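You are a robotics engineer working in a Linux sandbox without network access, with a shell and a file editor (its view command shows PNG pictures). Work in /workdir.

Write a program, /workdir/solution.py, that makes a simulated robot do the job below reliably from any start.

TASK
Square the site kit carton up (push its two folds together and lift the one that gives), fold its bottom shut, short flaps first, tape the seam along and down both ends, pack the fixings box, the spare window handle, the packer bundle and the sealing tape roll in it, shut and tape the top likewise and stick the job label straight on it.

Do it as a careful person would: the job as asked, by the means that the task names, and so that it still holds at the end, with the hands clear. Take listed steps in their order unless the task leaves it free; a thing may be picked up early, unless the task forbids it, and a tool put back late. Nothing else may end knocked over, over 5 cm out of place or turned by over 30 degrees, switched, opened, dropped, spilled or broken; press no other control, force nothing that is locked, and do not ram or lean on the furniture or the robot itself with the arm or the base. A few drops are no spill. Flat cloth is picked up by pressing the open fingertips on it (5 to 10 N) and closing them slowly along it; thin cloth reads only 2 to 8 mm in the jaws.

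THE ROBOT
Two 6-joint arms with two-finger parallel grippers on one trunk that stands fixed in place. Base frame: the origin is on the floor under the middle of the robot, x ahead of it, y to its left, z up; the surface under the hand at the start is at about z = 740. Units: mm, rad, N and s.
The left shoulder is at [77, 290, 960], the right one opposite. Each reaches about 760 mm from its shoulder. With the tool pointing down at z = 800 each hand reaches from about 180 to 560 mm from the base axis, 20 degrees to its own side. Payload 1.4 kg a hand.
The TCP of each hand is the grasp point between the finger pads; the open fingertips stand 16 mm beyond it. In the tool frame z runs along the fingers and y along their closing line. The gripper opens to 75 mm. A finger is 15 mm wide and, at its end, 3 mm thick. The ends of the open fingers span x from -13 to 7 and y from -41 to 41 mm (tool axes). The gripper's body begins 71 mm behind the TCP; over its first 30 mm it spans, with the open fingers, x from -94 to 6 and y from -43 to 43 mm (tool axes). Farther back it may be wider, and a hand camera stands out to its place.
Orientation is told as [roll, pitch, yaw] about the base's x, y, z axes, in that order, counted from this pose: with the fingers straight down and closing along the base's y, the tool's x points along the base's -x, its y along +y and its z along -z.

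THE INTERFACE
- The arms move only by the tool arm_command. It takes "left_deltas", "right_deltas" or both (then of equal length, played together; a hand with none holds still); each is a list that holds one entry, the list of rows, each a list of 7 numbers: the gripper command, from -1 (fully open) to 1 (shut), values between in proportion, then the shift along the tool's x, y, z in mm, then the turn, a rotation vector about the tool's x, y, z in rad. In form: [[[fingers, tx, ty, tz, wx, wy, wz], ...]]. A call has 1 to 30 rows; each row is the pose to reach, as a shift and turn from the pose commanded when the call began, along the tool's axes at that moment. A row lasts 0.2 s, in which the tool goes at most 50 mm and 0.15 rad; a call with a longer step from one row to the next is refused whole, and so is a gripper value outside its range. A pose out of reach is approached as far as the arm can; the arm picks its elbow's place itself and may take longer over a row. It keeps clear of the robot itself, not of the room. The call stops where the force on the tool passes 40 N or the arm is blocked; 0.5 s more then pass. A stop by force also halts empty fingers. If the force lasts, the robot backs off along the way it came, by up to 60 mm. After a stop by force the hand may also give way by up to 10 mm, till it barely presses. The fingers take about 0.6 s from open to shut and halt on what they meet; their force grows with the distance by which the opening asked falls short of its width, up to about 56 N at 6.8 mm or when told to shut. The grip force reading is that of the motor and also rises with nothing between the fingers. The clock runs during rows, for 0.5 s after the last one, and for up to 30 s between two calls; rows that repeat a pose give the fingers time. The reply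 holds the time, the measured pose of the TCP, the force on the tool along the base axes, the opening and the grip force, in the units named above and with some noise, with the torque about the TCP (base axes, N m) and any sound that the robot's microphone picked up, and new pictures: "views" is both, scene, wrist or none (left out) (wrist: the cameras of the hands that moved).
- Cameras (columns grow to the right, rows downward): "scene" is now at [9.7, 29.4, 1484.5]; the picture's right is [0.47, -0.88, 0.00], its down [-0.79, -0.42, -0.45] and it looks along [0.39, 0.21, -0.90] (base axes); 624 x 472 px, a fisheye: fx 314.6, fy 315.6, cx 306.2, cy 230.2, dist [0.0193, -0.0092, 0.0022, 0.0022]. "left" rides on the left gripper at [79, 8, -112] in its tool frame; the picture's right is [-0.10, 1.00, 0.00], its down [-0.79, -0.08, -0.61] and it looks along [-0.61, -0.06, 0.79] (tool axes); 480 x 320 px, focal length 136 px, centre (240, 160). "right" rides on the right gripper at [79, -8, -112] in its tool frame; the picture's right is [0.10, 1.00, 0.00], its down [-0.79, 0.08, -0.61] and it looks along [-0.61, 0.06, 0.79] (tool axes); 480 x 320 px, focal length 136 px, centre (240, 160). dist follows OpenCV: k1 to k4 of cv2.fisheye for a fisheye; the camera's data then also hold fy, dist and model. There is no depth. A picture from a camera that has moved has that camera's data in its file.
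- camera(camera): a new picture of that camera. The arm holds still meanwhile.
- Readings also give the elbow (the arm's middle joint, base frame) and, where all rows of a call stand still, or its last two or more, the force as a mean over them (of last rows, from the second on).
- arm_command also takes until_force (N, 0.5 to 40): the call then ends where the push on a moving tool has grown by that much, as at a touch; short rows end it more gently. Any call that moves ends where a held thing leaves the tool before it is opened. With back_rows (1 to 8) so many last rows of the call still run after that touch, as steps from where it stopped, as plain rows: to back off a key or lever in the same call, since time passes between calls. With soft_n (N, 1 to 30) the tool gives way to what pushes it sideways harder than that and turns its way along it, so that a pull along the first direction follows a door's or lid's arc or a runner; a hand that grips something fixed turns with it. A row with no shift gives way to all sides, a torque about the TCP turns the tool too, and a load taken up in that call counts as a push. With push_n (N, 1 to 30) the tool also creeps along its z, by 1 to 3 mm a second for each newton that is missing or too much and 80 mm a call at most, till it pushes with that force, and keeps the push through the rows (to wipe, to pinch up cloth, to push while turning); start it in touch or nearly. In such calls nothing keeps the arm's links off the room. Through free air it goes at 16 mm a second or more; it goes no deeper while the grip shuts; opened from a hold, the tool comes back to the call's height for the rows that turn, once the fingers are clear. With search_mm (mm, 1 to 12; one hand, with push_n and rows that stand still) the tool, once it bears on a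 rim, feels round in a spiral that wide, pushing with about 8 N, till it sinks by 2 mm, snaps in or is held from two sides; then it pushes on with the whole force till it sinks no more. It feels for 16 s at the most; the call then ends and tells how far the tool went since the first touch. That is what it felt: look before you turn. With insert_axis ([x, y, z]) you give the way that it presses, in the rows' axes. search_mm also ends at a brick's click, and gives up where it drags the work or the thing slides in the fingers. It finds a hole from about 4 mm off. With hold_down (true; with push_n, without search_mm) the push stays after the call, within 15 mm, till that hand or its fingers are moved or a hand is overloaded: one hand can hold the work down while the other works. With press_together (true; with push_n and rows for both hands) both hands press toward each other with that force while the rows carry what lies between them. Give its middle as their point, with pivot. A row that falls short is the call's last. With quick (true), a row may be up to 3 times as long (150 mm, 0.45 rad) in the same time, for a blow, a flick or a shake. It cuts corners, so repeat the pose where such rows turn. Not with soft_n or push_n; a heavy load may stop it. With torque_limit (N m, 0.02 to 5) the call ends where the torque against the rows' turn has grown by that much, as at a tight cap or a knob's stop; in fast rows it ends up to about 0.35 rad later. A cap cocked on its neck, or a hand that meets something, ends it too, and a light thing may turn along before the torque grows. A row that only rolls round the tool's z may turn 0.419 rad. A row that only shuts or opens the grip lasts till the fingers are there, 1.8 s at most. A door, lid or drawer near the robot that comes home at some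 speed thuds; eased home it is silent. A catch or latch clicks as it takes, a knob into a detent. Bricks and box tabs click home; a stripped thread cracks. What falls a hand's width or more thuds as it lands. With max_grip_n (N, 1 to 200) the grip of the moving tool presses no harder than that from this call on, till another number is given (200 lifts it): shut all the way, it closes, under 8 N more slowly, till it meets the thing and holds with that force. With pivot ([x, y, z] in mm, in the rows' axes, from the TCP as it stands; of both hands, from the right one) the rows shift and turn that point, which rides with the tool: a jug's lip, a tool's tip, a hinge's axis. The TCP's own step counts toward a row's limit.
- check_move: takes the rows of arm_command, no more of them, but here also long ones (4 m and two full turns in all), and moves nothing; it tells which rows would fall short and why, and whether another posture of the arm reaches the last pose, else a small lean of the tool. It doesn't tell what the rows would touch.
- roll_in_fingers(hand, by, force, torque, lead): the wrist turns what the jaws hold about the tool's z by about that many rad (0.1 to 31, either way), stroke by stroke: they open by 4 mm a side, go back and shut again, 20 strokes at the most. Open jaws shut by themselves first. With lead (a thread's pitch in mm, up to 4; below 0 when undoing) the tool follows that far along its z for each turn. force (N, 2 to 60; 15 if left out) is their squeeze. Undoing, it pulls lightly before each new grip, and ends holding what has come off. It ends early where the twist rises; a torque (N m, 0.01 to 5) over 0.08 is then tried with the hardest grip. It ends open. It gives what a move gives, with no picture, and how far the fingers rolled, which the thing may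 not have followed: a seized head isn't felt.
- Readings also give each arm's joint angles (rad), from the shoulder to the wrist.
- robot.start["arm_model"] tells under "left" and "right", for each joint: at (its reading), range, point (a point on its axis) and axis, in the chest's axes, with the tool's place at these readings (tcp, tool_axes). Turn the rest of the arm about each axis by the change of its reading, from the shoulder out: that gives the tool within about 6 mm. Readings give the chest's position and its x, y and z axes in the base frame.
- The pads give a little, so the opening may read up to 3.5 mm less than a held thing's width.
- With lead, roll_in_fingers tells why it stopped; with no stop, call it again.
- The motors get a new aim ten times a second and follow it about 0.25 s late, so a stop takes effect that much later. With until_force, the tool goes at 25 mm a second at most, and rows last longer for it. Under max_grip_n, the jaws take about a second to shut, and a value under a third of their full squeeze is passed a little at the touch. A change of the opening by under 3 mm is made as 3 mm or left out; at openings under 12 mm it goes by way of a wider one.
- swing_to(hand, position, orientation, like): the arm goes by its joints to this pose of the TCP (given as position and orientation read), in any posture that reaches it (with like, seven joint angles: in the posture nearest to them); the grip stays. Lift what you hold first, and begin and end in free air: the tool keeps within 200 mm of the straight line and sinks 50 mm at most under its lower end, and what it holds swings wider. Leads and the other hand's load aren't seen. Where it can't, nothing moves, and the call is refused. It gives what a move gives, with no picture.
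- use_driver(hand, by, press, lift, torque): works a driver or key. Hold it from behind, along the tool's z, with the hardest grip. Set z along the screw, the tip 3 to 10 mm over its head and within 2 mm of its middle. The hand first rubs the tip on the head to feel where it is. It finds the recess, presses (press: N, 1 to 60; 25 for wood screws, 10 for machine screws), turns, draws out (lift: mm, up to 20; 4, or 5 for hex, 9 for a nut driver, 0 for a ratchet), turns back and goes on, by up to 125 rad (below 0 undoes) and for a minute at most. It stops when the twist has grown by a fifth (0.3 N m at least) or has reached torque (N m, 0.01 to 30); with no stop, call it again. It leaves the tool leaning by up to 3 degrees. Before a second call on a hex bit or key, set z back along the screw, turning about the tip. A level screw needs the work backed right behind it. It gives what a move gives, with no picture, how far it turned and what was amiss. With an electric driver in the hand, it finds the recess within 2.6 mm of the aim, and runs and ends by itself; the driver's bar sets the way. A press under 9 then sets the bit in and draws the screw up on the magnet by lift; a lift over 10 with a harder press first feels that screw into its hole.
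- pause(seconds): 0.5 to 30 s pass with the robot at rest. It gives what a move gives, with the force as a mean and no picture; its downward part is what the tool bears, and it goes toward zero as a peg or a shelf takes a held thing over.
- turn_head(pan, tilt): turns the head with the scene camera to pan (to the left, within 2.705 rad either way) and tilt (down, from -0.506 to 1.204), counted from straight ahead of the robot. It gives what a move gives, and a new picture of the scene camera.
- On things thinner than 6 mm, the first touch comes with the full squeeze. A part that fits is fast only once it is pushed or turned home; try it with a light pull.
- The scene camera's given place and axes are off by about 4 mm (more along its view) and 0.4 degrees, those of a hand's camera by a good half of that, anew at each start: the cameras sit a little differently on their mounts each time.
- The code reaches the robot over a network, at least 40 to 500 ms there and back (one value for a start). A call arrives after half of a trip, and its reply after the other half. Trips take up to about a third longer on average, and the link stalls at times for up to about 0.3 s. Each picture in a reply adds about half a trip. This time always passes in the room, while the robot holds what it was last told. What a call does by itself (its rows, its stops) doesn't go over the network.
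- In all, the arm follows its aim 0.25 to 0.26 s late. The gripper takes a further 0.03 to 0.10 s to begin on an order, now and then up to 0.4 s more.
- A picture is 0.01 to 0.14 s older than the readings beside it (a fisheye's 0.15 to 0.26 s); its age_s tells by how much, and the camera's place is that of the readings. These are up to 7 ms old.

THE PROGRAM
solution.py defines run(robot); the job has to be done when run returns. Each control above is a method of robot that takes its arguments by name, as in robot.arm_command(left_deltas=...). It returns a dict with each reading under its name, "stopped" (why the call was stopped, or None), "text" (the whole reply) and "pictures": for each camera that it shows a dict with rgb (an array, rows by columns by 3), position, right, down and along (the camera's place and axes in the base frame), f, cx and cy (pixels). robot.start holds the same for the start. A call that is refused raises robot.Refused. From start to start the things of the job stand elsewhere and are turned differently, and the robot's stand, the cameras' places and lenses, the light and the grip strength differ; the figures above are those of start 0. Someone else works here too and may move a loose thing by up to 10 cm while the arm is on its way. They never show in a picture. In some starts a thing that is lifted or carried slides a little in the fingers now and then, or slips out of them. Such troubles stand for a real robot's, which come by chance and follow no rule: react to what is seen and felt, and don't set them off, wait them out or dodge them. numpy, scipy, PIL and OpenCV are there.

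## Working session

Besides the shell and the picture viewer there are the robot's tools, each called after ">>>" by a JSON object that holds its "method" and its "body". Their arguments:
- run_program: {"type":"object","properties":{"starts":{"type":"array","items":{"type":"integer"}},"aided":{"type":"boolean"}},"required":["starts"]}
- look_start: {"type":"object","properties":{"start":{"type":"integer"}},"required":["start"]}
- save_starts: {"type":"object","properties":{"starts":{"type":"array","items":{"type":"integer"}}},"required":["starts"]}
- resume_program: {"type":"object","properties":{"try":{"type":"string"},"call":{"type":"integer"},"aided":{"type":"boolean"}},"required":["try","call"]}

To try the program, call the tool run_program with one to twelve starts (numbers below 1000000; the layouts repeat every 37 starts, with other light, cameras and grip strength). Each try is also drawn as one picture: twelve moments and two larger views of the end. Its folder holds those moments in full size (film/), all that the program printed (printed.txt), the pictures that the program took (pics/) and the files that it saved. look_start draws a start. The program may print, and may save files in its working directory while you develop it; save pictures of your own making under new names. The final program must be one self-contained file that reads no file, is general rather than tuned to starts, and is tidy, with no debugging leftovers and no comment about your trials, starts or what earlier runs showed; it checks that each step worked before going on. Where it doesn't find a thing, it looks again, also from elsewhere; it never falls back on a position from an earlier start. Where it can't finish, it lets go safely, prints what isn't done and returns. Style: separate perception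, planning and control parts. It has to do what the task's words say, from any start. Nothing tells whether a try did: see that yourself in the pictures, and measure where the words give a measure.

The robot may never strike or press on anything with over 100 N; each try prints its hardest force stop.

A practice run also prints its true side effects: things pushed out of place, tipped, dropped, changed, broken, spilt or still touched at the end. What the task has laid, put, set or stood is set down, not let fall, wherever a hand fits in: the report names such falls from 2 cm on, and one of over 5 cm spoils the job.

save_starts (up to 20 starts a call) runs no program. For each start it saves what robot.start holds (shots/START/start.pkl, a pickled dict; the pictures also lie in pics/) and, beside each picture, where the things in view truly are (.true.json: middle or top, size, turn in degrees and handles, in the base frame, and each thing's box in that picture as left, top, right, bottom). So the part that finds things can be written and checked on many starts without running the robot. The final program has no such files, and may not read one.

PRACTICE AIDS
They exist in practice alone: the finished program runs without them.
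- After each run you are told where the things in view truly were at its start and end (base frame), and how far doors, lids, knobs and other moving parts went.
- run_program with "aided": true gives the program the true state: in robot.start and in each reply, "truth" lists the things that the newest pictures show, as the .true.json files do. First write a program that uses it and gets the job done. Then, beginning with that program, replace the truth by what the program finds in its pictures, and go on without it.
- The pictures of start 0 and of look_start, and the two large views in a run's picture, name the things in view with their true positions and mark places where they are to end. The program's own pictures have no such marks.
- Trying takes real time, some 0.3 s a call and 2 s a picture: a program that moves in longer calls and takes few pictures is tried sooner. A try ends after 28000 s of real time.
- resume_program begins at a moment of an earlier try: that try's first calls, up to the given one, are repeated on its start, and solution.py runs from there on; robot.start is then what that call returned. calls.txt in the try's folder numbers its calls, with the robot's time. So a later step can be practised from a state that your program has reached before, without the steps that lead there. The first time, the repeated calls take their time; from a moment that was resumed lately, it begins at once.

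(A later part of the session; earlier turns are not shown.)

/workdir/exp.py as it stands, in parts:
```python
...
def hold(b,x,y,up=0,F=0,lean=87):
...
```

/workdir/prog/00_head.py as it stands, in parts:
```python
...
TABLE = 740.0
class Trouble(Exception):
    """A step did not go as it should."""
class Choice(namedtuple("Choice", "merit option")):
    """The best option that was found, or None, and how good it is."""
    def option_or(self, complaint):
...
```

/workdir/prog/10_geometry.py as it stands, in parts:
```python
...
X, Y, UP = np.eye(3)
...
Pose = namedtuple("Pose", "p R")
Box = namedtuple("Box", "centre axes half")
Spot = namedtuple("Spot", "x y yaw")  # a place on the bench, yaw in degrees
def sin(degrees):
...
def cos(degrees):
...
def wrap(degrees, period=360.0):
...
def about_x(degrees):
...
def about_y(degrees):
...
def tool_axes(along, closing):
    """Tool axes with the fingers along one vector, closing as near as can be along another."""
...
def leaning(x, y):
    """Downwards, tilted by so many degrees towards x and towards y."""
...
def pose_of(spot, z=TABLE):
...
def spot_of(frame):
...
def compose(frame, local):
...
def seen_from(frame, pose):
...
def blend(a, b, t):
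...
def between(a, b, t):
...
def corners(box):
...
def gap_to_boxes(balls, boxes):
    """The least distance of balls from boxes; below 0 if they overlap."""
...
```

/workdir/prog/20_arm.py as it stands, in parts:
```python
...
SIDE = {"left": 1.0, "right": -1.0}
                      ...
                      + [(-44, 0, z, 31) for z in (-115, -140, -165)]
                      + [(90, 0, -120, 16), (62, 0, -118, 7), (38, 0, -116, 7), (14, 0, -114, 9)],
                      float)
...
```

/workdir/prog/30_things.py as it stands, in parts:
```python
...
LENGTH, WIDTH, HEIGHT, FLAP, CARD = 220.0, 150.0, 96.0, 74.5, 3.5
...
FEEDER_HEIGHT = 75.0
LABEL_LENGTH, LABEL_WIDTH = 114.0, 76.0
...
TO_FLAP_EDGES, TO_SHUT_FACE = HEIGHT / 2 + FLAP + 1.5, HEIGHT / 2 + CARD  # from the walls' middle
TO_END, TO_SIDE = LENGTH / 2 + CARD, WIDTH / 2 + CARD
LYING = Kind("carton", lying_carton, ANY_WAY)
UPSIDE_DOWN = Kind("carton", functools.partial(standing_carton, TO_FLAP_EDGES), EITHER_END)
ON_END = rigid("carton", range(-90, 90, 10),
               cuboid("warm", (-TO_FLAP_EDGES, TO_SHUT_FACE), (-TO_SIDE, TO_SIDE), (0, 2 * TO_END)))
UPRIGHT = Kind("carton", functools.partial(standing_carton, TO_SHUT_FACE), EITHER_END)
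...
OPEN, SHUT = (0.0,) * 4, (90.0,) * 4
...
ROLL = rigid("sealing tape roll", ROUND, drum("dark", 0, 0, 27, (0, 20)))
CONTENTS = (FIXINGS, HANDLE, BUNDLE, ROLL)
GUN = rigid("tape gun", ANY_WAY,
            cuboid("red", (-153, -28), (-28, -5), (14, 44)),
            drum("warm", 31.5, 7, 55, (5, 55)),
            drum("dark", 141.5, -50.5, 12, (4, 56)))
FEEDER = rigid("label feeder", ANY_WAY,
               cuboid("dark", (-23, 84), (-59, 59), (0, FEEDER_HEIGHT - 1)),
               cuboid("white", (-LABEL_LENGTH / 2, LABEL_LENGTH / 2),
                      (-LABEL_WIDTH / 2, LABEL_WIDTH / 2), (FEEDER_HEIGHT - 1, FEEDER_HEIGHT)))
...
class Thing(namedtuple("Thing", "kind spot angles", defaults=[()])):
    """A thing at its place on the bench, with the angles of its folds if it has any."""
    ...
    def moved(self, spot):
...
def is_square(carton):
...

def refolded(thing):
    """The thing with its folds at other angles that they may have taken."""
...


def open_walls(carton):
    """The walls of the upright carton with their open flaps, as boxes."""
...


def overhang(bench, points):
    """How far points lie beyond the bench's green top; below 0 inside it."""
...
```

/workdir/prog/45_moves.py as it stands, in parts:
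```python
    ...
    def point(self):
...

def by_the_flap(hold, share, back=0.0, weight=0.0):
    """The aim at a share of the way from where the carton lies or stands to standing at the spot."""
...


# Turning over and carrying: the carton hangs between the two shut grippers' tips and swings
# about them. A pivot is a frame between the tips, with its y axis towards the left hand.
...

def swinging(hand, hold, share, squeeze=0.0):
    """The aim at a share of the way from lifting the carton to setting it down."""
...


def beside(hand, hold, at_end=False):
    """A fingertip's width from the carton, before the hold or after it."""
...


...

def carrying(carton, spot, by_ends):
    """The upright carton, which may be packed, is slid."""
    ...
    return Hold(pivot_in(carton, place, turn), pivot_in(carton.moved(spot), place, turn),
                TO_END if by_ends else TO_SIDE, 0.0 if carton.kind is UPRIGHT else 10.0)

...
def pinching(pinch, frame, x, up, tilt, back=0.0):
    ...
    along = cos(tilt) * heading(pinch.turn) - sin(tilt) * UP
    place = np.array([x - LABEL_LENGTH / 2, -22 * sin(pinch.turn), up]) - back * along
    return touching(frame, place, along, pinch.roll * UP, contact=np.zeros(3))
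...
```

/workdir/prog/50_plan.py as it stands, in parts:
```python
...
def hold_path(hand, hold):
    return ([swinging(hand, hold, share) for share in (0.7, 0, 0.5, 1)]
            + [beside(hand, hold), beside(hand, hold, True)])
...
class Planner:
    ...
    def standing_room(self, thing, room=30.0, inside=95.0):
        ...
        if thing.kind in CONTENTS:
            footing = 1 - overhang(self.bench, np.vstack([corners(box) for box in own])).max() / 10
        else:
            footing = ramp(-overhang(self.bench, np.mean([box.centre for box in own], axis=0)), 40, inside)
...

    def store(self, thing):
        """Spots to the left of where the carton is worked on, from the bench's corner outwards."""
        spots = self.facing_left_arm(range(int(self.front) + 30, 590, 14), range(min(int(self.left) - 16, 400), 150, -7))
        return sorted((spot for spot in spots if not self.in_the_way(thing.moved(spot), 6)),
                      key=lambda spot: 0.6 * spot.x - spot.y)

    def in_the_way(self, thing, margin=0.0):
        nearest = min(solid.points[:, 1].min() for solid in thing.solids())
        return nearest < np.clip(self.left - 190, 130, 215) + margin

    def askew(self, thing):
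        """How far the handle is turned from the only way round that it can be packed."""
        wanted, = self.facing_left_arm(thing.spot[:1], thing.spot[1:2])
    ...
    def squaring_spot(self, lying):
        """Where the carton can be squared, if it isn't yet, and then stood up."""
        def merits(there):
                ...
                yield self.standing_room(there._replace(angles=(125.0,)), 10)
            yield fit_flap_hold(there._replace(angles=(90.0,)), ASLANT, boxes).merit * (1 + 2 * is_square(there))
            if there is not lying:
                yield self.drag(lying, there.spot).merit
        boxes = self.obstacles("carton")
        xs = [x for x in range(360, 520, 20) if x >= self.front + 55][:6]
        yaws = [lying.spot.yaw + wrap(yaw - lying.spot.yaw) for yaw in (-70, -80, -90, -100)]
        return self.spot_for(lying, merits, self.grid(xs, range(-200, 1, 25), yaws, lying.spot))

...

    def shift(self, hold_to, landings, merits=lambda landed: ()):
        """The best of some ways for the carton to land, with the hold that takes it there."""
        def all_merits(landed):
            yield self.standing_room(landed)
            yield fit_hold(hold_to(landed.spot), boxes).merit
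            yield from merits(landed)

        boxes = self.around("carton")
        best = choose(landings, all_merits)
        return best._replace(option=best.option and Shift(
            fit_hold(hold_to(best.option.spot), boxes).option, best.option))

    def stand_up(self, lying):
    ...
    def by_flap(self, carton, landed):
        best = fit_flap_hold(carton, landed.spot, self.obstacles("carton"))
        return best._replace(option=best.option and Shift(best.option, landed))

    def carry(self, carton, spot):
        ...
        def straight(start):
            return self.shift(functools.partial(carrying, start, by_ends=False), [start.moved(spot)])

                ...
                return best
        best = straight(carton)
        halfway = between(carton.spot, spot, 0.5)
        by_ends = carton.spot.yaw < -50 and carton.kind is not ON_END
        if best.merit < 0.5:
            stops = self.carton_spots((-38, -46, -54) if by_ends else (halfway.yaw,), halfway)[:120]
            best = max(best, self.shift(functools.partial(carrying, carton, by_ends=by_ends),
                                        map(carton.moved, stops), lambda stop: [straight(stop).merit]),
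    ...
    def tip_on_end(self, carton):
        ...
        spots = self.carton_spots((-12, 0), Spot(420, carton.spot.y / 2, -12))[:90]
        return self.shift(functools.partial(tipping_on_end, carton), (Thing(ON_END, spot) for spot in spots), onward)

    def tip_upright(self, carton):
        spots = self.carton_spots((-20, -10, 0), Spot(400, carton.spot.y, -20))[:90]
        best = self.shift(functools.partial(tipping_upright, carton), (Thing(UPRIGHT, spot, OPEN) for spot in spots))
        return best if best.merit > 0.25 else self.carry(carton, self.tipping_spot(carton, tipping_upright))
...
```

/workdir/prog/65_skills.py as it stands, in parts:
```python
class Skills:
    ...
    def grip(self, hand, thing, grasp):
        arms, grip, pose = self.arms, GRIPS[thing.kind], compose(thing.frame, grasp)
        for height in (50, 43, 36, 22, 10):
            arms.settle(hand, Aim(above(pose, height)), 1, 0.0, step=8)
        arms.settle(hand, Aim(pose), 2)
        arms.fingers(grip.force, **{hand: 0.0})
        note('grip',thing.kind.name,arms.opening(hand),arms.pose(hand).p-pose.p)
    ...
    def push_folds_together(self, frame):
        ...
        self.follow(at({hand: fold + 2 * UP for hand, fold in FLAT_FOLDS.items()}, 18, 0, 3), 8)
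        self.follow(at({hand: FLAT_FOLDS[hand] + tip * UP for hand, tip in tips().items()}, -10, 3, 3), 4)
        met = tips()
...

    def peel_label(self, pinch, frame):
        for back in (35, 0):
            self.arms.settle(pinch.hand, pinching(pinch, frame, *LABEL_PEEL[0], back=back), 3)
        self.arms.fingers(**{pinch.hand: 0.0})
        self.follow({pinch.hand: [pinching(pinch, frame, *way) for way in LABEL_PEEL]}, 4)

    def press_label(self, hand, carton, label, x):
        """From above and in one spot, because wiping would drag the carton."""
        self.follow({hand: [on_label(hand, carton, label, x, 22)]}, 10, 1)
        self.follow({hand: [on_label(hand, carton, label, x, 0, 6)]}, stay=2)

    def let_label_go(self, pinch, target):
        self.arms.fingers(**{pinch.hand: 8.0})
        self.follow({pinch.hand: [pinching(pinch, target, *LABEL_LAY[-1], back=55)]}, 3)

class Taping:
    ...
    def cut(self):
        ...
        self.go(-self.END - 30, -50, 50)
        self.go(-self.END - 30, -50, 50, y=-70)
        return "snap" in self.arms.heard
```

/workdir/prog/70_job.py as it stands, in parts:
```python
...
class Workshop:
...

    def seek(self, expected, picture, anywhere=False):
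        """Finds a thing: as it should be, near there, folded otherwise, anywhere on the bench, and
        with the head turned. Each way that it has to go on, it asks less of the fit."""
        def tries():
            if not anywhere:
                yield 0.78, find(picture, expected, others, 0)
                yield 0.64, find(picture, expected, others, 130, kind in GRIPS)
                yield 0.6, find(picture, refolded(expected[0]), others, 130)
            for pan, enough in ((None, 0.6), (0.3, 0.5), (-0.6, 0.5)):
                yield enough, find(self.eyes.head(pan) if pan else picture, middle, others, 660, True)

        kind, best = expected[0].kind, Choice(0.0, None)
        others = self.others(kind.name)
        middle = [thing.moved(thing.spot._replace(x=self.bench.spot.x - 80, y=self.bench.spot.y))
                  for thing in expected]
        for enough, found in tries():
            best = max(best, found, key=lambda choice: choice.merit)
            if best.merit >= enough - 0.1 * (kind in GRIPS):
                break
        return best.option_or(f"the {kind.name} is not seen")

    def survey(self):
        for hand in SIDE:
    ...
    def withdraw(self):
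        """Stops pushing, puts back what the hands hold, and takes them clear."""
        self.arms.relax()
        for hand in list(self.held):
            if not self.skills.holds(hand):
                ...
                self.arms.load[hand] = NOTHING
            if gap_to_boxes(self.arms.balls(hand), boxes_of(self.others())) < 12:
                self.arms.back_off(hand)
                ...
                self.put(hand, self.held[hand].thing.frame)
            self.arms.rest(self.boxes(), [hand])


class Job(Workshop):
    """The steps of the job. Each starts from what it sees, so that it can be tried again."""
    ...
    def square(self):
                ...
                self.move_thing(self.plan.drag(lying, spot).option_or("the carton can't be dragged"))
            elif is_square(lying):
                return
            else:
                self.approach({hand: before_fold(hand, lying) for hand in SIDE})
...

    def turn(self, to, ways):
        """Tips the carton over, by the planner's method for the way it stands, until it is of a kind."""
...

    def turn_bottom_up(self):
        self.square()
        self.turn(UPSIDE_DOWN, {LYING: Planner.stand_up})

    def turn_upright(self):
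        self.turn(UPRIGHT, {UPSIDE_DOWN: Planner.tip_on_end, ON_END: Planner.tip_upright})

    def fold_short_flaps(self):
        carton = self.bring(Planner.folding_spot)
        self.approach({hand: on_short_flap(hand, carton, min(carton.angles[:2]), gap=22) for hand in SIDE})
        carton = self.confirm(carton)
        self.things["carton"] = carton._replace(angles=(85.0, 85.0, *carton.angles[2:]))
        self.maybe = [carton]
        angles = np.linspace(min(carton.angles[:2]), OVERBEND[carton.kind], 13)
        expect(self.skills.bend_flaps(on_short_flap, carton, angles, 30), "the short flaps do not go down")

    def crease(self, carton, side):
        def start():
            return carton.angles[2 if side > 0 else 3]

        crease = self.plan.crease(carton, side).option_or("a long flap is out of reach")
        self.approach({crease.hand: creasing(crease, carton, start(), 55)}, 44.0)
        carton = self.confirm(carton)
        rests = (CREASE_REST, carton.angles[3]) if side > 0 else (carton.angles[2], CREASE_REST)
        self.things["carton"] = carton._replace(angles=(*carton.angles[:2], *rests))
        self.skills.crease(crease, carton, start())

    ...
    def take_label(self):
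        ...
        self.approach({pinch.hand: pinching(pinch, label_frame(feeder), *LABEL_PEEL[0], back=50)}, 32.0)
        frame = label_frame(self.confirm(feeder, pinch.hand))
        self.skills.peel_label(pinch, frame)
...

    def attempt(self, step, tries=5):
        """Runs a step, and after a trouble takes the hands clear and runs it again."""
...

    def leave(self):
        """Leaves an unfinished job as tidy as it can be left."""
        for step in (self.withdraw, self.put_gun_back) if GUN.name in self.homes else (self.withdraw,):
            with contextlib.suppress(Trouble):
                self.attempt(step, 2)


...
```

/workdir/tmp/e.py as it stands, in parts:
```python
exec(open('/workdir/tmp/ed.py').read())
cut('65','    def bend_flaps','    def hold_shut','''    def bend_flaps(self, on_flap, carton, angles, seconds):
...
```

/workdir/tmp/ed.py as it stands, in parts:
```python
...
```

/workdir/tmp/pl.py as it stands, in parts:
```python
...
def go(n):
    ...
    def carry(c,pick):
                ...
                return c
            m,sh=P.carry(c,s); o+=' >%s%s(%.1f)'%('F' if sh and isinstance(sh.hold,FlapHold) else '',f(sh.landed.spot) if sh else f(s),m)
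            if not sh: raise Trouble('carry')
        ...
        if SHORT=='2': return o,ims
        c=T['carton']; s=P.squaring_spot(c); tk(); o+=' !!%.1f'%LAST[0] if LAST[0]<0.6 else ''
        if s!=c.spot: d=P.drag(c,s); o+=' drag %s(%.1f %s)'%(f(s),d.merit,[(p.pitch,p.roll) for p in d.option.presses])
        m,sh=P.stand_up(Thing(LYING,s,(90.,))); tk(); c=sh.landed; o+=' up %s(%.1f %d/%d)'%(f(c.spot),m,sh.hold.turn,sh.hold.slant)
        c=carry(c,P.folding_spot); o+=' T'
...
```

```bash
cd /workdir
python3 - <<'E'
exec(open('/workdir/tmp/ed.py').read())
# stalk
sub('20',"[(90, 0, -120, 16), (62, 0, -118, 7), (38, 0, -116, 7), (14, 0, -114, 9)],","[(x, 0, -113 - x / 12, 7) for x in range(0, 70, 11)] + [(90, 0, -120, 16)],")
# swept boxes
cut('45','def by_the_flap(','# Turning over and carrying','''def tipped_by_the_flap(hold, share):
    """At a share of the way: the frame in the carton's middle, its level axes, and the degrees to go."""
    start, lying = hold.carton.spot, hold.carton.kind is LYING
    if lying:
        start = Spot(*point(hold.carton.frame, WIDTH * cos(hold.carton.angles[0]), TO_FLAP_EDGES + TO_SIDE, 0)[:2],
                     start.yaw)
    to_go = np.interp(share, *TIPPED) * lying
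    level = pose_of(between(start, hold.spot, np.interp(share, (0.32, 0.68), (0, 1))),
                    TABLE + np.interp(share, (0.25, 0.35, 0.65, 0.75), (0, 25, 25, 0)))
    middle = point(level, *about_x(to_go) @ (0, TO_SIDE, TO_FLAP_EDGES) - TO_SIDE * Y)
    return Pose(middle, level.R @ about_x(to_go)), level.R, to_go


def by_the_flap(hold, share, back=0.0, weight=0.0):
    """The aim at a share of the way from where the carton lies or stands to standing at the spot."""
    middle, level, to_go = tipped_by_the_flap(hold, share)
    slanted = level @ about_x(min(to_go, 90 - hold.slant))
    pinched = point(middle, 0, hold.side * (WIDTH + CARD) / 2, HEIGHT / 2 + FLAP - 20)
    return Aim(Pose(pinched + back * slanted @ UP, slanted @ tool_axes(leaning(hold.turn, 0), Y)),
               weight * UP, middle.p)


''')
cut('45','def swinging(','def beside(','''def pivot_on_its_way(hold, share):
    top = hold.end.p[2] + hold.lift
    pivot = blend(hold.start, hold.end, np.interp(share, (0.1, 0.75), (0, 1)))
    pivot.p[2] = np.interp(share, (0, 0.5 if hold.sweep else 0.15, 0.75, 1),
                           (hold.start.p[2], top, top, hold.end.p[2]))
    return pivot


def swinging(hand, hold, share, squeeze=0.0):
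    """The aim at a share of the way from lifting the carton to setting it down."""
    pitch = hold.pitches[hand] + np.interp(share, (0.1, 0.7), (0, hold.sweep))
    return clamping(hand, pivot_on_its_way(hold, share), hold.half, pitch, squeeze,
                    np.interp(share, (0, 0.1, 0.9, 1), (0, 1, 1, -1)) * CARTON_WEIGHT / 2 * (squeeze > 0))


def carton_on_its_way(carton, hold, share):
    """The box that the carton fills at a share of the way, with either kind of hold."""
    if isinstance(hold, FlapHold):
        middle = tipped_by_the_flap(hold, share)[0]
        return Box(middle.p, middle.R, np.array([TO_END, TO_SIDE, TO_FLAP_EDGES]))
    box, (p, R) = carton.boxes()[0], pivot_on_its_way(hold, share)
    swung = Pose(p, R @ about_y(min(180 * share, 90) if hold.sweep else 0))
    return Box(*compose(swung, seen_from(hold.start, Pose(box.centre, box.axes))), box.half)


''')
sub('50',"for share in (0.7, 0, 0.5, 1)]","for share in (0.7, 0, 0.5, 1, 0.3)]")
sub('50','''    def shift(self, hold_to, landings, merits=lambda landed: ()):
        """The best of some ways for the carton to land, with the hold that takes it there."""
        def all_merits(landed):
            yield self.standing_room(landed)
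            yield fit_hold(hold_to(landed.spot), boxes).merit
            yield from merits(landed)

        boxes = self.around("carton")
        best = choose(landings, all_merits)
        return best._replace(option=best.option and Shift(
            fit_hold(hold_to(best.option.spot), boxes).option, best.option))
''','''    def passage(self, carton, hold):
        """Merit of the room that the carton has on its way, or of what it gains if it starts with little."""
        first, *later = (carton_on_its_way(carton, hold, share) for share in np.linspace(0, 0.8, 11))
        balls = np.vstack([self.things[kind.name].balls() for kind in (FEEDER, GUN, *CONTENTS)
                           if kind.name in self.things])
        return (gap_to_boxes(balls, later) - min(gap_to_boxes(balls, [first]) - 14, 0)) / 20

    def shift(self, carton, hold_for, landings, merits=lambda landed: ()):
        """The best of some ways for the carton to land, with the hold that takes it there."""
        def all_merits(landed):
            yield self.standing_room(landed)
            yield self.passage(carton, hold_for(carton, landed.spot))
            yield fit_hold(hold_for(carton, landed.spot), boxes).merit
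            yield from merits(landed)

        boxes = self.around("carton")
        best = choose(landings, all_merits)
        return best._replace(option=best.option and Shift(
            fit_hold(hold_for(carton, best.option.spot), boxes).option, best.option))
''')
sub('50','''        best = fit_flap_hold(carton, landed.spot, self.obstacles("carton"))
        return best._replace(option=best.option and Shift(best.option, landed))
''','''        ease, hold = fit_flap_hold(carton, landed.spot, self.obstacles("carton"))
        room = self.passage(carton, hold) if hold else 0.0
        return Choice(min(ease, room), Shift(hold, landed)) if room > 0 else Choice(0.0, None)
''')
sub('50',"return self.shift(functools.partial(carrying, start, by_ends=False), [start.moved(spot)])","return self.shift(start, carrying, [start.moved(spot)])")
sub('50',"self.shift(functools.partial(carrying, carton, by_ends=by_ends),","self.shift(carton, functools.partial(carrying, by_ends=by_ends),")
sub('50',"self.shift(functools.partial(tipping_on_end, carton), (","self.shift(carton, tipping_on_end, (")
sub('50',"self.shift(functools.partial(tipping_upright, carton), (","self.shift(carton, tipping_upright, (")
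sub('45',"def carrying(carton, spot, by_ends):","def carrying(carton, spot, by_ends=False):")
# roll away from the edges
sub('50','''            footing = 1 - overhang(self.bench, np.vstack([corners(box) for box in own])).max() / 10
''','''            beyond = overhang(self.bench, np.vstack([corners(box) for box in own])).max()
            footing = 1 - (beyond + 45 * (thing.kind is ROLL)) / 10
''')
# grip descent
sub('65','''        for height in (50, 43, 36, 22, 10):
            arms.settle(hand, Aim(above(pose, height)), 1, 0.0, step=8)
        arms.settle(hand, Aim(pose), 2)
''','''        for height, tries in ((50, 1), (43, 1), (36, 1), (22, 1), (10, 1), (0, 2)):
            over = arms.settle(hand, Aim(above(pose, height)), tries, tries - 1.0, step=8)[2] - pose.p[2] - height
            expect(height > 10 or over < 11, f"the fingers land on the {thing.kind.name}")
''')
sub('65',"-10, 3, 3), 4)","-10, 3, 1.5), 4)")
sub('65','''        self.go(-self.END - 30, -50, 50, y=-70)
''','''        with contextlib.suppress(Trouble):
            self.go(-self.END - 30, -50, 50, y=-70)
''')
# label
sub('45',"np.array([x - LABEL_LENGTH / 2, -22 * sin(pinch.turn), up])","np.array([x - LABEL_LENGTH / 2 - 4, -22 * sin(pinch.turn), up])")
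cut('65','    def peel_label(','    def press_label(','''    def peel_label(self, pinch, frame):
        """Jaws that meet more than the label have caught the feeder's lip, and take it shorter."""
        arms, hand = self.arms, pinch.hand
        arms.settle(hand, pinching(pinch, frame, *LABEL_PEEL[0], back=35), 3)
        for back in (0, 7, 14):
            arms.fingers(**{hand: 32.0})
            arms.settle(hand, pinching(pinch, frame, *LABEL_PEEL[0], back=back), 3)
            arms.fingers(**{hand: 0.0})
            note('label pinch',arms.opening(hand))
            if arms.opening(hand) < 1.5:
                return self.follow({hand: [pinching(pinch, frame, *way, back=back) for way in LABEL_PEEL]}, 4)
        raise Trouble("the jaws catch the label's feeder")

''')
sub('70',"label_frame(self.confirm(feeder, pinch.hand))","label_frame(self.confirm(feeder))")
# seek
cut('70','    def seek(','    def survey(','''    def seek(self, expected, picture, anywhere=False):
        """Finds a thing: as it should be, near there, in other shapes, anywhere on the bench, and
        with the head turned. The farther it has to go, the less it asks of the fit."""
        def tries():
            if not anywhere:
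                yield 0.78, find(picture, expected, others, 0)
                yield 0.76, find(picture, shapes, others, 130, kind in GRIPS)
            for pan, enough in ((None, 0.62), (0.3, 0.5), (-0.6, 0.5)):
                yield enough, find(self.eyes.head(pan) if pan else picture, middle, others, 660, True)

        kind, best = expected[0].kind, Choice(0.0, None)
        shapes = expected if anywhere else expected + reshaped(expected[-1])
        others = self.others(kind.name)
        middle = [thing.moved(thing.spot._replace(x=self.bench.spot.x - 80, y=self.bench.spot.y))
                  for thing in shapes]
        for enough, found in tries():
            best = max(best, found, key=lambda choice: choice.merit)
            if best.merit >= enough - 0.15 * (kind in GRIPS):
                break
        return best.option_or(f"the {kind.name} is not seen")

''')
cut('30','def refolded(','def open_walls(','''def reshaped(thing):
    """The other shapes that a carton may have taken: it may be skewed or toppled, and its long
    flaps may stand otherwise."""
    pairs = [*itertools.product((0.0, 25.0, 53.0), repeat=2), SHUT[2:]]
    if thing.kind is LYING or thing.kind is UPSIDE_DOWN and max(thing.angles) < 11:
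        return [Thing(UPSIDE_DOWN, thing.spot, OPEN),
                *(Thing(LYING, thing.spot, (angle,)) for angle in (2.0, 30.0, 60.0, 90.0))]
    return [thing._replace(angles=(*thing.angles[:2], *pair)) for pair in pairs if thing.angles]


''')
# withdraw
sub('70','''        """Stops pushing, puts back what the hands hold, and takes them clear."""
        self.arms.relax()
''','''        """Stops pushing, puts back what the hands hold, and takes them clear of wherever the carton may be."""
        self.arms.relax()
        boxes = boxes_of(self.others() + self.maybe)
''')
sub('70',"gap_to_boxes(self.arms.balls(hand), boxes_of(self.others())) < 12:","gap_to_boxes(self.arms.balls(hand), boxes) < 12:")
sub('70',"            self.arms.rest(self.boxes(), [hand])\n\n\nclass Job","            self.arms.rest(self.boxes() + boxes_of(self.maybe), [hand])\n\n\nclass Job")
# square / turn
sub('70','''            elif is_square(lying):
                return
''','''            elif is_square(lying):
                return lying
''')
cut('70','    def turn(self, to, ways):','    def crease(self, carton, side):','''    def turn_bottom_up(self):
        for _ in range(4):
            carton = self.square()
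            if carton.kind is UPSIDE_DOWN:
                return
            self.shift(self.plan.stand_up(carton))
        raise Trouble("the carton does not stand up")

    def turn_upright(self):
        for _ in range(7):
            carton = self.look()
            if carton.kind is UPRIGHT:
                return
            self.shift(self.plan.tip_upright(carton) if carton.kind is ON_END else self.plan.tip_on_end(carton))
        raise Trouble("the carton does not turn over")

    def fold_short_flaps(self):
        carton = self.bring(Planner.folding_spot)
        self.approach({hand: on_short_flap(hand, carton, 0, gap=22) for hand in SIDE})
        carton = self.confirm(carton)
        self.maybe = [carton._replace(angles=(85.0, 85.0, *carton.angles[2:]))]
        angles = np.linspace(0, OVERBEND[carton.kind], 13)
        expect(self.skills.bend_flaps(on_short_flap, carton, angles, 30), "the short flaps do not go down")
        self.things["carton"] = self.maybe.pop()

''')
cut('70','    def attempt(self','    def leave(','''    def attempt(self, step, patience=4):
        """Runs a step, and after a trouble takes the hands clear and runs it again. What has only
        slipped is picked up again more often."""
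        troubles = []
        while True:
            try:
                if troubles:
                    self.withdraw()
                return step()
            except (Trouble, self.arms.robot.Refused) as trouble:
                say('TROUBLE',trouble)
                troubles.append(0.4 if re.search("left the tool|has slipped", str(trouble)) else 1.0)
                if sum(troubles) > patience:
                    raise Trouble(str(trouble)) from None

''')
sub('70',"self.attempt(step, 2)","self.attempt(step, 1)")
E
sed -i 's/^TRIES=4/TRIES=3/' prog/95_exp.py; grep -n "^Box\|refolded" prog/*.py; (time OMP_NUM_THREADS=1 python3 tmp/pl.py > tmp/pl.out) 2>&1 | grep real; grep -c . tmp/pl.out; grep "FAIL\|LEFT" tmp/pl.out | cut -c1-400
```

```text
prog/10_geometry.py:10:Box = namedtuple("Box", "centre axes half")
real	3m59.938s
37
 8 fr265 F 401,-276,-67 f(15/0) w(15/0) p(18/18) s(0/0) !!0.5 drag 360,-150,-90(3.7 [(34, 1.0), (10, -1.0)]) FAIL Trouble('no place is found to stand the carton') t 1 4
15 fr367 F 524,-206,-98 f(30/0) w(12/12) p(0/0) LEFT sealing tape roll drag 500,-175,-90(3.0 [(34, 1.0), (10, -1.0)]) up 441, -20,-80(2.5 52/16) T >F426,   0,-24(3.7) !!0.5 t(37/22)441,-600, 37(2.1) E >471,   0,-12(1.2) end 501,   0,-12(1.0) upr 471,   0,-20(1.0) P >426,  40,-20(0.4) 1.0 f(18/0) 1.0 w(18/0) 1.0 p(40/0) 1.0 s(0/0) S T >456, -40,-19(0.9) t(45/0) L l -45(1.8) t 1 0 0 4 1 1 5 0 0 0
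31 fr220 F 391,-267,  6 f(0/0) w(0/0) s(0/0) !!0.5 drag 360, -50,-90(1.9 [(22, 1.0), (10, -1.0)]) FAIL Trouble('no place is found to stand the carton') t 1 4
33 fr365 F 557,-251,-122 f(0/0) p(15/0) s(0/0) wR(45/0) w(15/0) drag 480,-200,-90(2.1 [(45, 1.0), (10, -1.0)]) up 439, -20,-80(2.2 52/16) T >F424,  20,-24(3.5) !!0.5 t(46/11)439,-600, 37(2.7) E >469,  20,-12(1.1) end 499,   0,-12(1.1) upr 469, -20,-20(1.2) P >454,  80,-20(0.9) 1.0 f(18/0) 0.0 FAIL Trouble('no way is found to pack the window handle') t 3 0 0 4 1 1 3
```

```bash
cd /workdir && python3 - <<'E'
exec(open('/workdir/tmp/ed.py').read())
sub('50','''            beyond = overhang(self.bench, np.vstack([corners(box) for box in own])).max()
            footing = 1 - (beyond + 45 * (thing.kind is ROLL)) / 10
''','''            footing = 1 - overhang(self.bench, np.vstack([corners(box) for box in own])).max() / 10
''')
cut('50','    def store(self','    def in_the_way(','''    def store(self, thing):
        """Spots to the left of where the carton is worked on, from the bench's corner outwards.
        The roll, which might roll off, is rather kept away from the edges."""
        def order(spot):
            near_edge = max(overhang(self.bench, pose_of(spot).p) + 75, 0)
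            return 0.6 * spot.x - spot.y + 4 * near_edge * (thing.kind is ROLL)

        spots = self.facing_left_arm(range(int(self.front) + 30, 590, 14),
                                     range(min(int(self.left) - 16, 400), 150, -7))
        return sorted((spot for spot in spots if not self.in_the_way(thing.moved(spot), 6)), key=order)

''')
sub('50','''    def passage(self, carton, hold):
        """Merit of the room that the carton has on its way, or of what it gains if it starts with little."""
        first, *later = (carton_on_its_way(carton, hold, share) for share in np.linspace(0, 0.8, 11))
''','''    def passage(self, carton, hold, since=0.0):
        """Merit of the room that the carton has on its way, or of what it gains if it starts with little."""
        first, *later = (carton_on_its_way(carton, hold, share) for share in np.linspace(since, 0.8, 11))
''')
sub('50',"room = self.passage(carton, hold) if hold else 0.0","room = self.passage(carton, hold, 0.4 * (carton.kind is LYING)) if hold else 0.0")
sub('50','''            yield fit_flap_hold(there._replace(angles=(90.0,)), ASLANT, boxes).merit * (1 + 2 * is_square(there))
''','''            tube = there._replace(angles=(90.0,))
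            yield self.passage(tube, FlapHold(tube, ACROSS._replace(x=xs[0]), 1, 0, 0)) + is_square(there)
            yield fit_flap_hold(tube, ASLANT, boxes).merit * (1 + 2 * is_square(there))
''')
sub('50',"for yaw in (-70, -80, -90, -100)]","for yaw in (-70, -80, -90, -100, -110)]")
sub('50',"self.grid(xs, range(-200, 1, 25), yaws, lying.spot)","self.grid(xs, range(-225, 1, 25), yaws, lying.spot)")
E
(time OMP_NUM_THREADS=1 python3 tmp/pl.py 8 15 31 33 29 9 > tmp/pl2.out) 2>&1 | grep real; cut -c1-420 tmp/pl2.out; echo; grep -o "^ *[0-9]* fr\|!![0-9.]*\|(0\.[0-5][ )]\| 0\.[0-5] [fwps]" tmp/pl.out | tr '\n' ' ' | sed 's/ fr//g'
```

```text
real	0m36.233s
 8 fr265 F 401,-276,-67 f(15/0) w(15/0) p(18/18) s(0/0) !!0.2 drag 360,-225,-90(3.7 [(34, 1.0), (10, -1.0)]) up 375,   0,-80(0.5 30/30) T >360,-100,-54(0.8) >F360,-160,-19(1.4) !!0.5 t(23/22)364,-675, 24(1.6) E >360,  80,-16(0.1) !!0.4 end 405,  40,-12(0.8) upr 375,  40,-20(1.0) P 1.0 f(18/0) 1.0 w(18/0) 1.0 p(40/0) 1.1 s(0/0) S >390,  80,-24(1.1) T >420, 120,-19(0.9) t(15/0) L l 30(1.1) t 1 2 2 6 0 4 0 0 3 0
15 fr367 F 524,-206,-98 f(30/0) w(12/12) p(0/0) s(0/0) drag 500,-175,-90(3.0 [(34, 1.0), (10, -1.0)]) up 441, -20,-80(2.5 52/16) T >F426,   0,-24(5.2) !!0.5 t(37/22)441,-600, 37(2.1) E >471,   0,-12(1.2) end 501,   0,-12(1.1) upr 471,   0,-20(1.2) P >426, 100,-20(0.4) 1.0 f(18/0) 1.0 w(18/0) 1.0 p(40/0) 1.1 s(0/0) S >456, -40,-24(0.9) T t(45/0) L l -45(2.3) t 1 0 0 4 1 1 6 0 0 0
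31 fr220 F 391,-267,  6 f(0/0) w(0/0) s(0/0) FAIL Trouble('no place suits the carton') t 1
33 fr365 F 557,-251,-122 f(0/0) p(15/0) s(0/0) wR(45/0) w(15/0) drag 480,-225,-90(2.1 [(45, 1.0), (10, -1.0)]) up 439, -20,-80(2.2 52/16) T >F424,  20,-24(3.5) !!0.5 t(46/11)439,-600, 37(2.7) E >469,  20,-12(1.1) end 499,   0,-12(1.1) upr 469, -20,-20(1.2) P >454,  80,-20(0.9) 1.0 f(18/0) 0.1 w(18/0) 1.0 p(40/0) 1.1 s(0/0) S >454, -40,-24(0.9) T t(45/0) L l -30(1.2) t 2 0 0 4 0 1 3 0 0 0
29 fr268 F 410,-272,-107 f(8/8) w(0/0) p(0/0) s(0/0) drag 360,-225,-100(3.7 [(34, 1.0), (10, -1.0)]) up 405, -20,-90(0.9 52/30) T >F375,-120,-14(1.5) t(0/0)417,-625, 33(1.7) E >390,  40,-12(1.5) end 405,  60,-12(1.0) upr 405,  60,-20(1.0) P 1.0 f(18/0) 1.0 w(18/0) 0.6 p(40/0) 1.1 s(0/0) S T >435, 100,-19(1.3) t(0/0) L r 45(1.2) t 1 1 3 2 0 2 0 0 2 0
 9 fr263 F 540,-182,-129 f(0/0) p(0/0) wR(45/0) w(0/0) drag 400,-175,-90(3.7 [(34, 1.0), (10, -1.0)]) up 375, -20,-90(1.1 42/24) T >F420, -40,-19(1.9) t(15/0)462,-575, 41(2.6) E >450, -60,-12(1.2) end 420, -40,-12(1.2) upr 405, -40,-20(1.3) P >375, -40,-20(1.3) 1.0 f(18/0) 1.0 w(18/0) 1.0 p(40/0) 1.1 s(0/0) S >450, -60,-24(0.9) T t(0/0) L l -45(1.3) t 2 2 0 0 0 0 2 0 0 0

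 0  1 !!0.3  2  3  4  5  0.0 p !!0.5  6  7  8 !!0.5  9 10 11 !!0.5 12 (0.1  13 !!0.5 14 15 !!0.5 (0.4) 16 17 !!0.5 18 19 20 21  0.0 p 22 23 24 25 26 !!0.3 27 28 29 (0.2  30 31 !!0.5 32  0.0 w 33 !!0.5 34 35  0.0 p 36 
```

```bash
cd /workdir && cat > tmp/sq.py <<'E'
exec(open('/workdir/tmp/h4.py').read())
for n in map(int,sys.argv[1:]):
    L=LAY[n]; T=dict(L['things']); P=Planner(L['bench'],T)
    for k in range(10):
        tr=P.clearing()
        if not tr: break
        T[tr.thing.kind.name]=tr.thing.moved(tr.spot if isinstance(tr,Drag) else spot_of(tr.target))
    c=T['carton']; boxes=P.obstacles('carton'); print(n,c.spot,'squaring/room/passage/hold/drag')
    for yaw in (-90,-105,-120):
      for x in (345,370,395):
        o=''
        for y in (-150,-190,-230,-270):
            t=c.moved(Spot(x,y,c.spot.yaw+wrap(yaw-c.spot.yaw))); tube=t._replace(angles=(90.,))
            m=[merit(squaring_paths(t),boxes,room=15),P.standing_room(t._replace(angles=(125.,)),10),P.passage(tube,FlapHold(tube,ACROSS._replace(x=360),1,0,0)),fit_flap_hold(tube,ASLANT,boxes).merit]
            m.append(P.drag(c,t.spot).merit if min(m)>0 else 0)
            o+=' | %d '%y+' '.join('%4.1f'%np.clip(v,-9,9) for v in m)
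        print(yaw,x,o)
E
OMP_NUM_THREADS=1 python3 tmp/sq.py 31 8
```

```text
31 Spot(x=np.float64(391.1262397833279), y=np.float64(-266.7207983534377), yaw=np.float64(6.4780318848078196)) squaring/room/passage/hold/drag
-90 345  | -150  2.0  1.6  0.8  0.0  0.0 | -190  2.2  1.6  1.4  0.0  0.0 | -230  1.1  1.6  1.8  0.0  0.0 | -270 -0.4  1.6  2.3  0.0  0.0
-90 370  | -150  0.9  0.3  0.1  1.0  0.0 | -190  1.0  0.3  1.1  1.0  0.0 | -230  0.6  1.2  1.4  1.0  0.0 | -270 -1.0  2.0  2.0  0.1  0.0
-90 395  | -150  0.4 -2.2 -0.6  1.0  0.0 | -190  0.1 -2.2  0.8  1.0  0.0 | -230  0.1  1.1  1.0  1.1  0.0 | -270 -1.2  2.5  1.7  0.9  0.0
-105 345  | -150 -1.4 -1.9  1.3  0.5  0.0 | -190  0.9  0.5  1.6  0.5  0.0 | -230  0.8  1.8  2.1  0.5  0.0 | -270  0.8  1.8  1.7  0.5  0.0
-105 370  | -150 -0.3 -4.0  0.9  1.1  0.0 | -190 -0.4 -1.1  1.2  1.1  0.0 | -230  0.5  2.2  1.9  1.1  0.0 | -270  0.5  2.2  1.3  1.2  0.0
-105 395  | -150 -1.5 -4.7  0.4  1.2  0.0 | -190 -1.5 -2.0  0.8  1.2  0.0 | -230 -0.3  1.8  1.6  1.2  0.0 | -270 -0.2  2.7  0.9  1.3  0.0
-120 345  | -150 -1.9 -1.3  1.7  1.2  0.0 | -190 -2.0  1.9  2.1  1.2  0.0 | -230 -2.2  1.9  2.1  1.2  0.0 | -270 -1.7  1.9  2.0  1.2  0.0
-120 370  | -150 -0.8 -2.5  1.3  1.3  0.0 | -190 -1.6  1.0  1.8  1.3  0.0 | -230 -1.6  2.4  1.8  1.3  0.0 | -270 -2.4  2.4  1.1  1.3  0.0
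-120 395  | -150 -1.4 -3.8  0.9  1.9  0.0 | -190 -1.7 -0.3  1.6  1.9  0.0 | -230 -2.3  2.9  1.6  1.9  0.0 | -270 -3.1  2.8  0.5  1.9  0.0
8 Spot(x=np.float64(400.69027831947346), y=np.float64(-276.257305715134), yaw=np.float64(-66.9610447753027)) squaring/room/passage/hold/drag
-90 345  | -150  2.6  0.7 -0.9  0.0  0.0 | -190  2.6  0.7 -0.9  0.0  0.0 | -230  2.4  0.7  0.7  0.0  3.7 | -270  1.8  0.7  0.9  0.0  0.0
-90 370  | -150  4.1 -0.3 -1.1  1.0  0.0 | -190  3.6 -0.3 -0.3  1.0  0.0 | -230  3.0 -0.3 -0.1  1.0  0.0 | -270  2.5 -0.3  0.4  0.1  0.0
-90 395  | -150  2.6 -2.8 -0.9  1.0  0.0 | -190  2.0 -2.8  0.4  1.0  0.0 | -230  1.4 -2.8 -0.5  1.1  0.0 | -270  0.8 -2.8  0.1  0.9  0.0
-105 345  | -150 -1.4 -0.1 -0.4  0.5  0.0 | -190  1.2 -1.1  0.1  0.5  0.0 | -230  1.4 -1.9  0.6  0.5  0.0 | -270  0.9  0.6  1.2  0.5  0.0
-105 370  | -150 -0.3 -2.5  0.5  1.1  0.0 | -190  0.3 -3.5 -0.2  1.1  0.0 | -230 -0.2 -3.6  0.4  1.1  0.0 | -270 -0.8 -1.7  0.8  1.2  0.0
-105 395  | -150  0.1 -4.9  0.5  1.2  0.0 | -190 -1.2 -5.9  0.1  1.2  0.0 | -230 -1.5 -4.3  0.2  1.2  0.0 | -270 -1.5 -2.3  0.3  1.3  0.0
-120 345  | -150 -1.9 -4.8 -0.1  1.2  0.0 | -190 -2.0 -4.3  0.8  1.2  0.0 | -230 -2.2 -1.8  1.0  1.2  0.0 | -270 -1.7  1.1  1.3  1.2  0.0
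-120 370  | -150 -0.8 -7.0  0.1  1.3  0.0 | -190 -1.6 -5.6  0.4  1.3  0.0 | -230 -1.6 -3.1  0.6  1.3  0.0 | -270 -2.4  0.4  0.8  1.3  0.0
-120 395  | -150 -1.4 -9.0  0.3  1.9  0.0 | -190 -1.7 -7.1  0.0  1.9  0.0 | -230 -2.3 -4.3  0.1  1.9  0.0 | -270 -3.1 -0.9  0.4  1.9  0.0
```

```bash
cd /workdir && python3 - <<'E'
exec(open('/workdir/tmp/ed.py').read())
sub('45','''    level = pose_of(between(start, hold.spot, np.interp(share, (0.32, 0.68), (0, 1))),
                    TABLE + np.interp(share, (0.25, 0.35, 0.65, 0.75), (0, 25, 25, 0)))
''','''    nearer, across = (between(start, hold.spot, np.interp(share, during, (0, 1)))
                      for during in ((0.3, 0.6), (0.36, 0.69)))
    level = pose_of(across._replace(x=nearer.x), TABLE + np.interp(share, (0.25, 0.35, 0.65, 0.75), (0, 25, 25, 0)))
''')
sub('45','''def carrying(carton, spot, by_ends=False):''','''def carrying(carton, spot, by_ends=False, lift=10.0):''')
sub('45',"0.0 if carton.kind is UPRIGHT else 10.0)","0.0 if carton.kind is UPRIGHT else lift)")
sub('45','''    pivot = blend(hold.start, hold.end, np.interp(share, (0.1, 0.75), (0, 1)))
''','''    pivot = blend(hold.start, hold.end, np.interp(share, (0.1 if hold.sweep else 0.14, 0.75), (0, 1)))
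''')
sub('50','''        best = straight(carton)
        halfway''','''        best = straight(carton)
        if best.merit < 0.5 and carton.angles == SHUT:
            best = max(best, self.shift(carton, functools.partial(carrying, lift=FEEDER_HEIGHT + 40),
                                        [carton.moved(spot)]), key=lambda choice: choice.merit)
        halfway''')
sub('50',"if best.merit < 0.5 and carton.angles == SHUT:","if best.merit < 0.5 and carton.kind is UPSIDE_DOWN and min(carton.angles) > 75:")
sub('50','''        return self.spot_for(lying, merits, self.grid(xs, range(-225, 1, 25), yaws, lying.spot))
''','''        spots = self.grid(xs, range(-225, 1, 25), yaws, lying.spot)
        with contextlib.suppress(Trouble):
            return self.spot_for(lying, merits, spots)
        return choose(spots, lambda stop: [self.drag(lying, stop).merit]).option_or("no place suits the carton")
''')
sub('50','''"""Where the carton can be squared, if it isn't yet, and then stood up."""''','''"""Where the carton can be squared, if it isn't yet, and then stood up, or a stop on the way there."""''')
sub('50',"xs = [x for x in range(360, 520, 20) if x >= self.front + 55][:6]","xs = [x for x in (355, 365, *range(380, 520, 20)) if x >= self.front + 55][:6]")
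s=open('tmp/pl.py').read()
s=s.replace('''        c=T['carton']; s=P.squaring_spot(c); tk(); o+=' !!%.1f'%LAST[0] if LAST[0]<0.6 else ''
        if s!=c.spot: d=P.drag(c,s); o+=' drag %s(%.1f %s)'%(f(s),d.merit,[(p.pitch,p.roll) for p in d.option.presses])
''','''        c=T['carton']
        for j in range(4):
            s=P.squaring_spot(c)
            if s==c.spot: break
            d=P.drag(c,s); o+=' drag %s(%.1f)'%(f(s),d.merit); c=c.moved(s)
        tk(); o+=' !!%.1f'%LAST[0] if LAST[0]<0.6 else ''
''').replace("o+=' >%s%s(%.1f)'%('F' if sh and isinstance(sh.hold,FlapHold) else ''","o+=' >%s%s(%.1f)'%('F' if sh and isinstance(sh.hold,FlapHold) else 'H' if sh and sh.hold.lift>50 else ''")
open('tmp/pl.py','w').write(s)
E
(time OMP_NUM_THREADS=1 python3 tmp/pl.py > tmp/pl.out) 2>&1 | grep real; grep "FAIL\|LEFT\|^ 8\|^31\|^12\|^29\| 0\.[0-3] [fwps]" tmp/pl.out | cut -c1-420; grep -o "^ *[0-9]* fr\|!![0-9.]*\|(0\.[0-5][ )]\| 0\.[0-5] [fwps]" tmp/pl.out | tr '\n' ' ' | sed 's/ fr//g'
```

```text
real	3m44.980s
 5 fr222 F 382,-248,-77 f(0/0) p(0/0) s(0/0) wR(15/0) w(0/0) drag 400,-225,-80(3.0) up 405, -20,-90(1.0 52/30) T >F390,-120,-24(1.7) t(15/0)396,-650, 29(2.4) E >435,-120,  0(2.0) end 420, -60,-12(1.5) upr 405, -60,-20(1.5) P >375, -40,-20(1.3) 1.0 f(18/0) 1.0 w(18/0) 0.0 p(0/0) 0.6 p(40/0) 1.1 s(0/0) S >450, -60,-24(1.0) T >420, -20,-30(0.7) !!0.5 t(15/0) L l -30(1.0) t 4 1 0 2 0 1 3 1 11 0
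 8 fr265 F 401,-276,-67 f(15/0) w(15/0) p(18/18) s(0/0) drag 355,-225,-90(3.7) !!0.4 up 390, -20,-90(0.4 42/30) T >F360,-160,-19(1.0) !!0.5 t(23/22)364,-675, 24(1.6) E >H375,  80,-12(0.5) !!0.5 end 405,  60,-12(0.9) upr 375,  40,-20(1.0) P 1.0 f(18/0) 1.0 w(18/0) 1.0 p(40/0) 1.1 s(0/0) S >390,  80,-24(1.1) T >420, 120,-19(0.9) t(15/0) L l 30(1.1) t 1 4 2 4 0 3 0 0 3 0
12 fr265 F 463,-284,-80 f(0/0) p(0/0) s(0/0) w(15/0) w(0/0) drag 420,-225,-80(3.6) up 405, -20,-90(1.1 52/24) T >F390,-100,-14(1.9) t(0/0)390,-650, 28(1.2) E >405, -20,  0(1.4) end 420,   0,  0(1.2) upr 390,   0,-20(1.3) P 1.0 f(18/0) 1.0 w(18/0) 1.0 p(40/0) 1.1 s(0/0) S T >420, 120,-19(1.7) t(0/0) L r 45(1.0) t 3 0 0 1 0 1 0 0 3 0
21 fr215 F 423, -63,-80 f(0/0) p(0/0) w(24/24) w(0/0) up 405, -20,-90(1.7 52/24) T >F420, -40,-19(3.1) t(0/0)489,-525, 47(2.2) E >450, -60,-12(3.6) end 420, -40,-12(1.6) upr 405, -40,-20(1.6) P >360,   0,-20(1.0) 1.0 f(18/0) 1.0 w(18/0) 0.0 p(0/0) 1.0 p(40/0) 1.1 s(0/0) S >450, -40,-24(1.0) T t(0/0) L l -60(1.2) t 3 0 0 0 0 0 5 1 0 0
29 fr268 F 410,-272,-107 f(8/8) w(0/0) p(0/0) s(0/0) drag 365,-225,-100(3.7) up 405, -20,-90(1.1 52/30) T >F375,-120,-14(1.7) t(0/0)417,-625, 33(1.7) E >390,  40,-12(1.5) end 405,  60,-12(1.0) upr 405,  60,-20(1.0) P 1.0 f(18/0) 1.0 w(18/0) 0.6 p(40/0) 1.1 s(0/0) S T >435, 100,-19(1.3) t(0/0) L r 45(1.2) t 1 2 0 2 0 2 0 0 2 0
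31 fr220 F 391,-267,  6 f(0/0) w(0/0) s(0/0) drag 380, -75,-70(1.8) drag 365,-175,-90(3.5) up 390, -20,-90(0.7 52/30) T >F405,-120,-19(1.2) t(0/0)494,-525, 48(2.2) E >420,-160,  0(1.3) end 405, -80,  0(1.2) upr 405,-120,-20(1.1) P >360, -60,-20(0.2) >360,  60,-20(0.4) !!0.4 0.6 f(9/0) 1.0 w(18/0) 1.0 p(40/0) 1.1 s(0/0) S >360,-160,-22(0.1) >450,-140,-24(0.6) T >420,-100,-24(0.6) t(0/0) L l -60(1.9) t 1 8 4 1 1 1 11 0
32 fr315 F 483,-272,-90 f(0/0) w(45/0) pR(46/9) s(0/0) drag 460,-225,-90(3.6) up 404, -20,-90(1.8 52/16) T >F419, -40,-19(2.5) t(45/0)389,-650, 28(2.8) E >434, -40,  0(1.4) end 449, -40,-12(1.0) upr 419, -40,-20(1.2) P >419,  20,-20(1.2) 1.0 f(18/0) 0.0 w(30/0) 1.0 w(18/0) 1.0 p(40/0) 1.1 s(0/0) S T t(30/0) L >434,  20,  0(1.4) r 60(1.2) t 1 0 0 0 1 0 3 0 0 1
33 fr365 F 557,-251,-122 f(0/0) p(15/0) s(0/0) wR(45/0) w(15/0) drag 480,-225,-90(2.1) up 439, -20,-80(2.2 52/16) T >F424,  20,-24(3.5) !!0.5 t(46/11)439,-600, 37(2.7) E >469,  20,-12(1.1) end 499,   0,-12(1.1) upr 469, -20,-20(1.2) P >454,  80,-20(0.9) 1.0 f(18/0) 0.1 w(18/0) 1.0 p(40/0) 1.1 s(0/0) S >454, -40,-24(0.9) T t(45/0) L l -30(1.2) t 3 0 0 4 1 1 3 0 0 0
35 fr210 F 472,-230,-84 f(0/0) w(15/0) p(0/0) s(0/0) drag 400,-175,-80(3.6) up 405, -20,-90(1.8 52/30) T >F405, -60,-19(1.5) t(0/0)384,-650, 28(2.2) E >435,-120,  0(1.0) end 420, -60,-12(1.4) upr 405, -60,-20(1.0) P >360,  60,-20(1.0) 1.0 f(18/0) 1.0 w(18/0) 0.0 p(0/0) 0.9 p(40/0) 1.1 s(0/0) S >390, -40,-22(1.0) T >420, -80,-19(0.9) t(0/0) L >420,-160,-25(1.6) l -45(1.1) t 1 1 0 0 0 1 3 1 3 2
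 0  1 !!0.3  2  3  4  5  0.0 p !!0.5  6  7  8 !!0.4 (0.4  !!0.5 (0.5) !!0.5  9 10 11 !!0.5 12 13 !!0.5 14 15 !!0.5 (0.4) 16 17 !!0.5 18 19 20 21  0.0 p 22 23 24 25 26 !!0.3 27 28 29 30 31 (0.2) (0.4) !!0.4 (0.1) 32  0.0 w 33 !!0.5  0.1 w 34 35  0.0 p 36 
```

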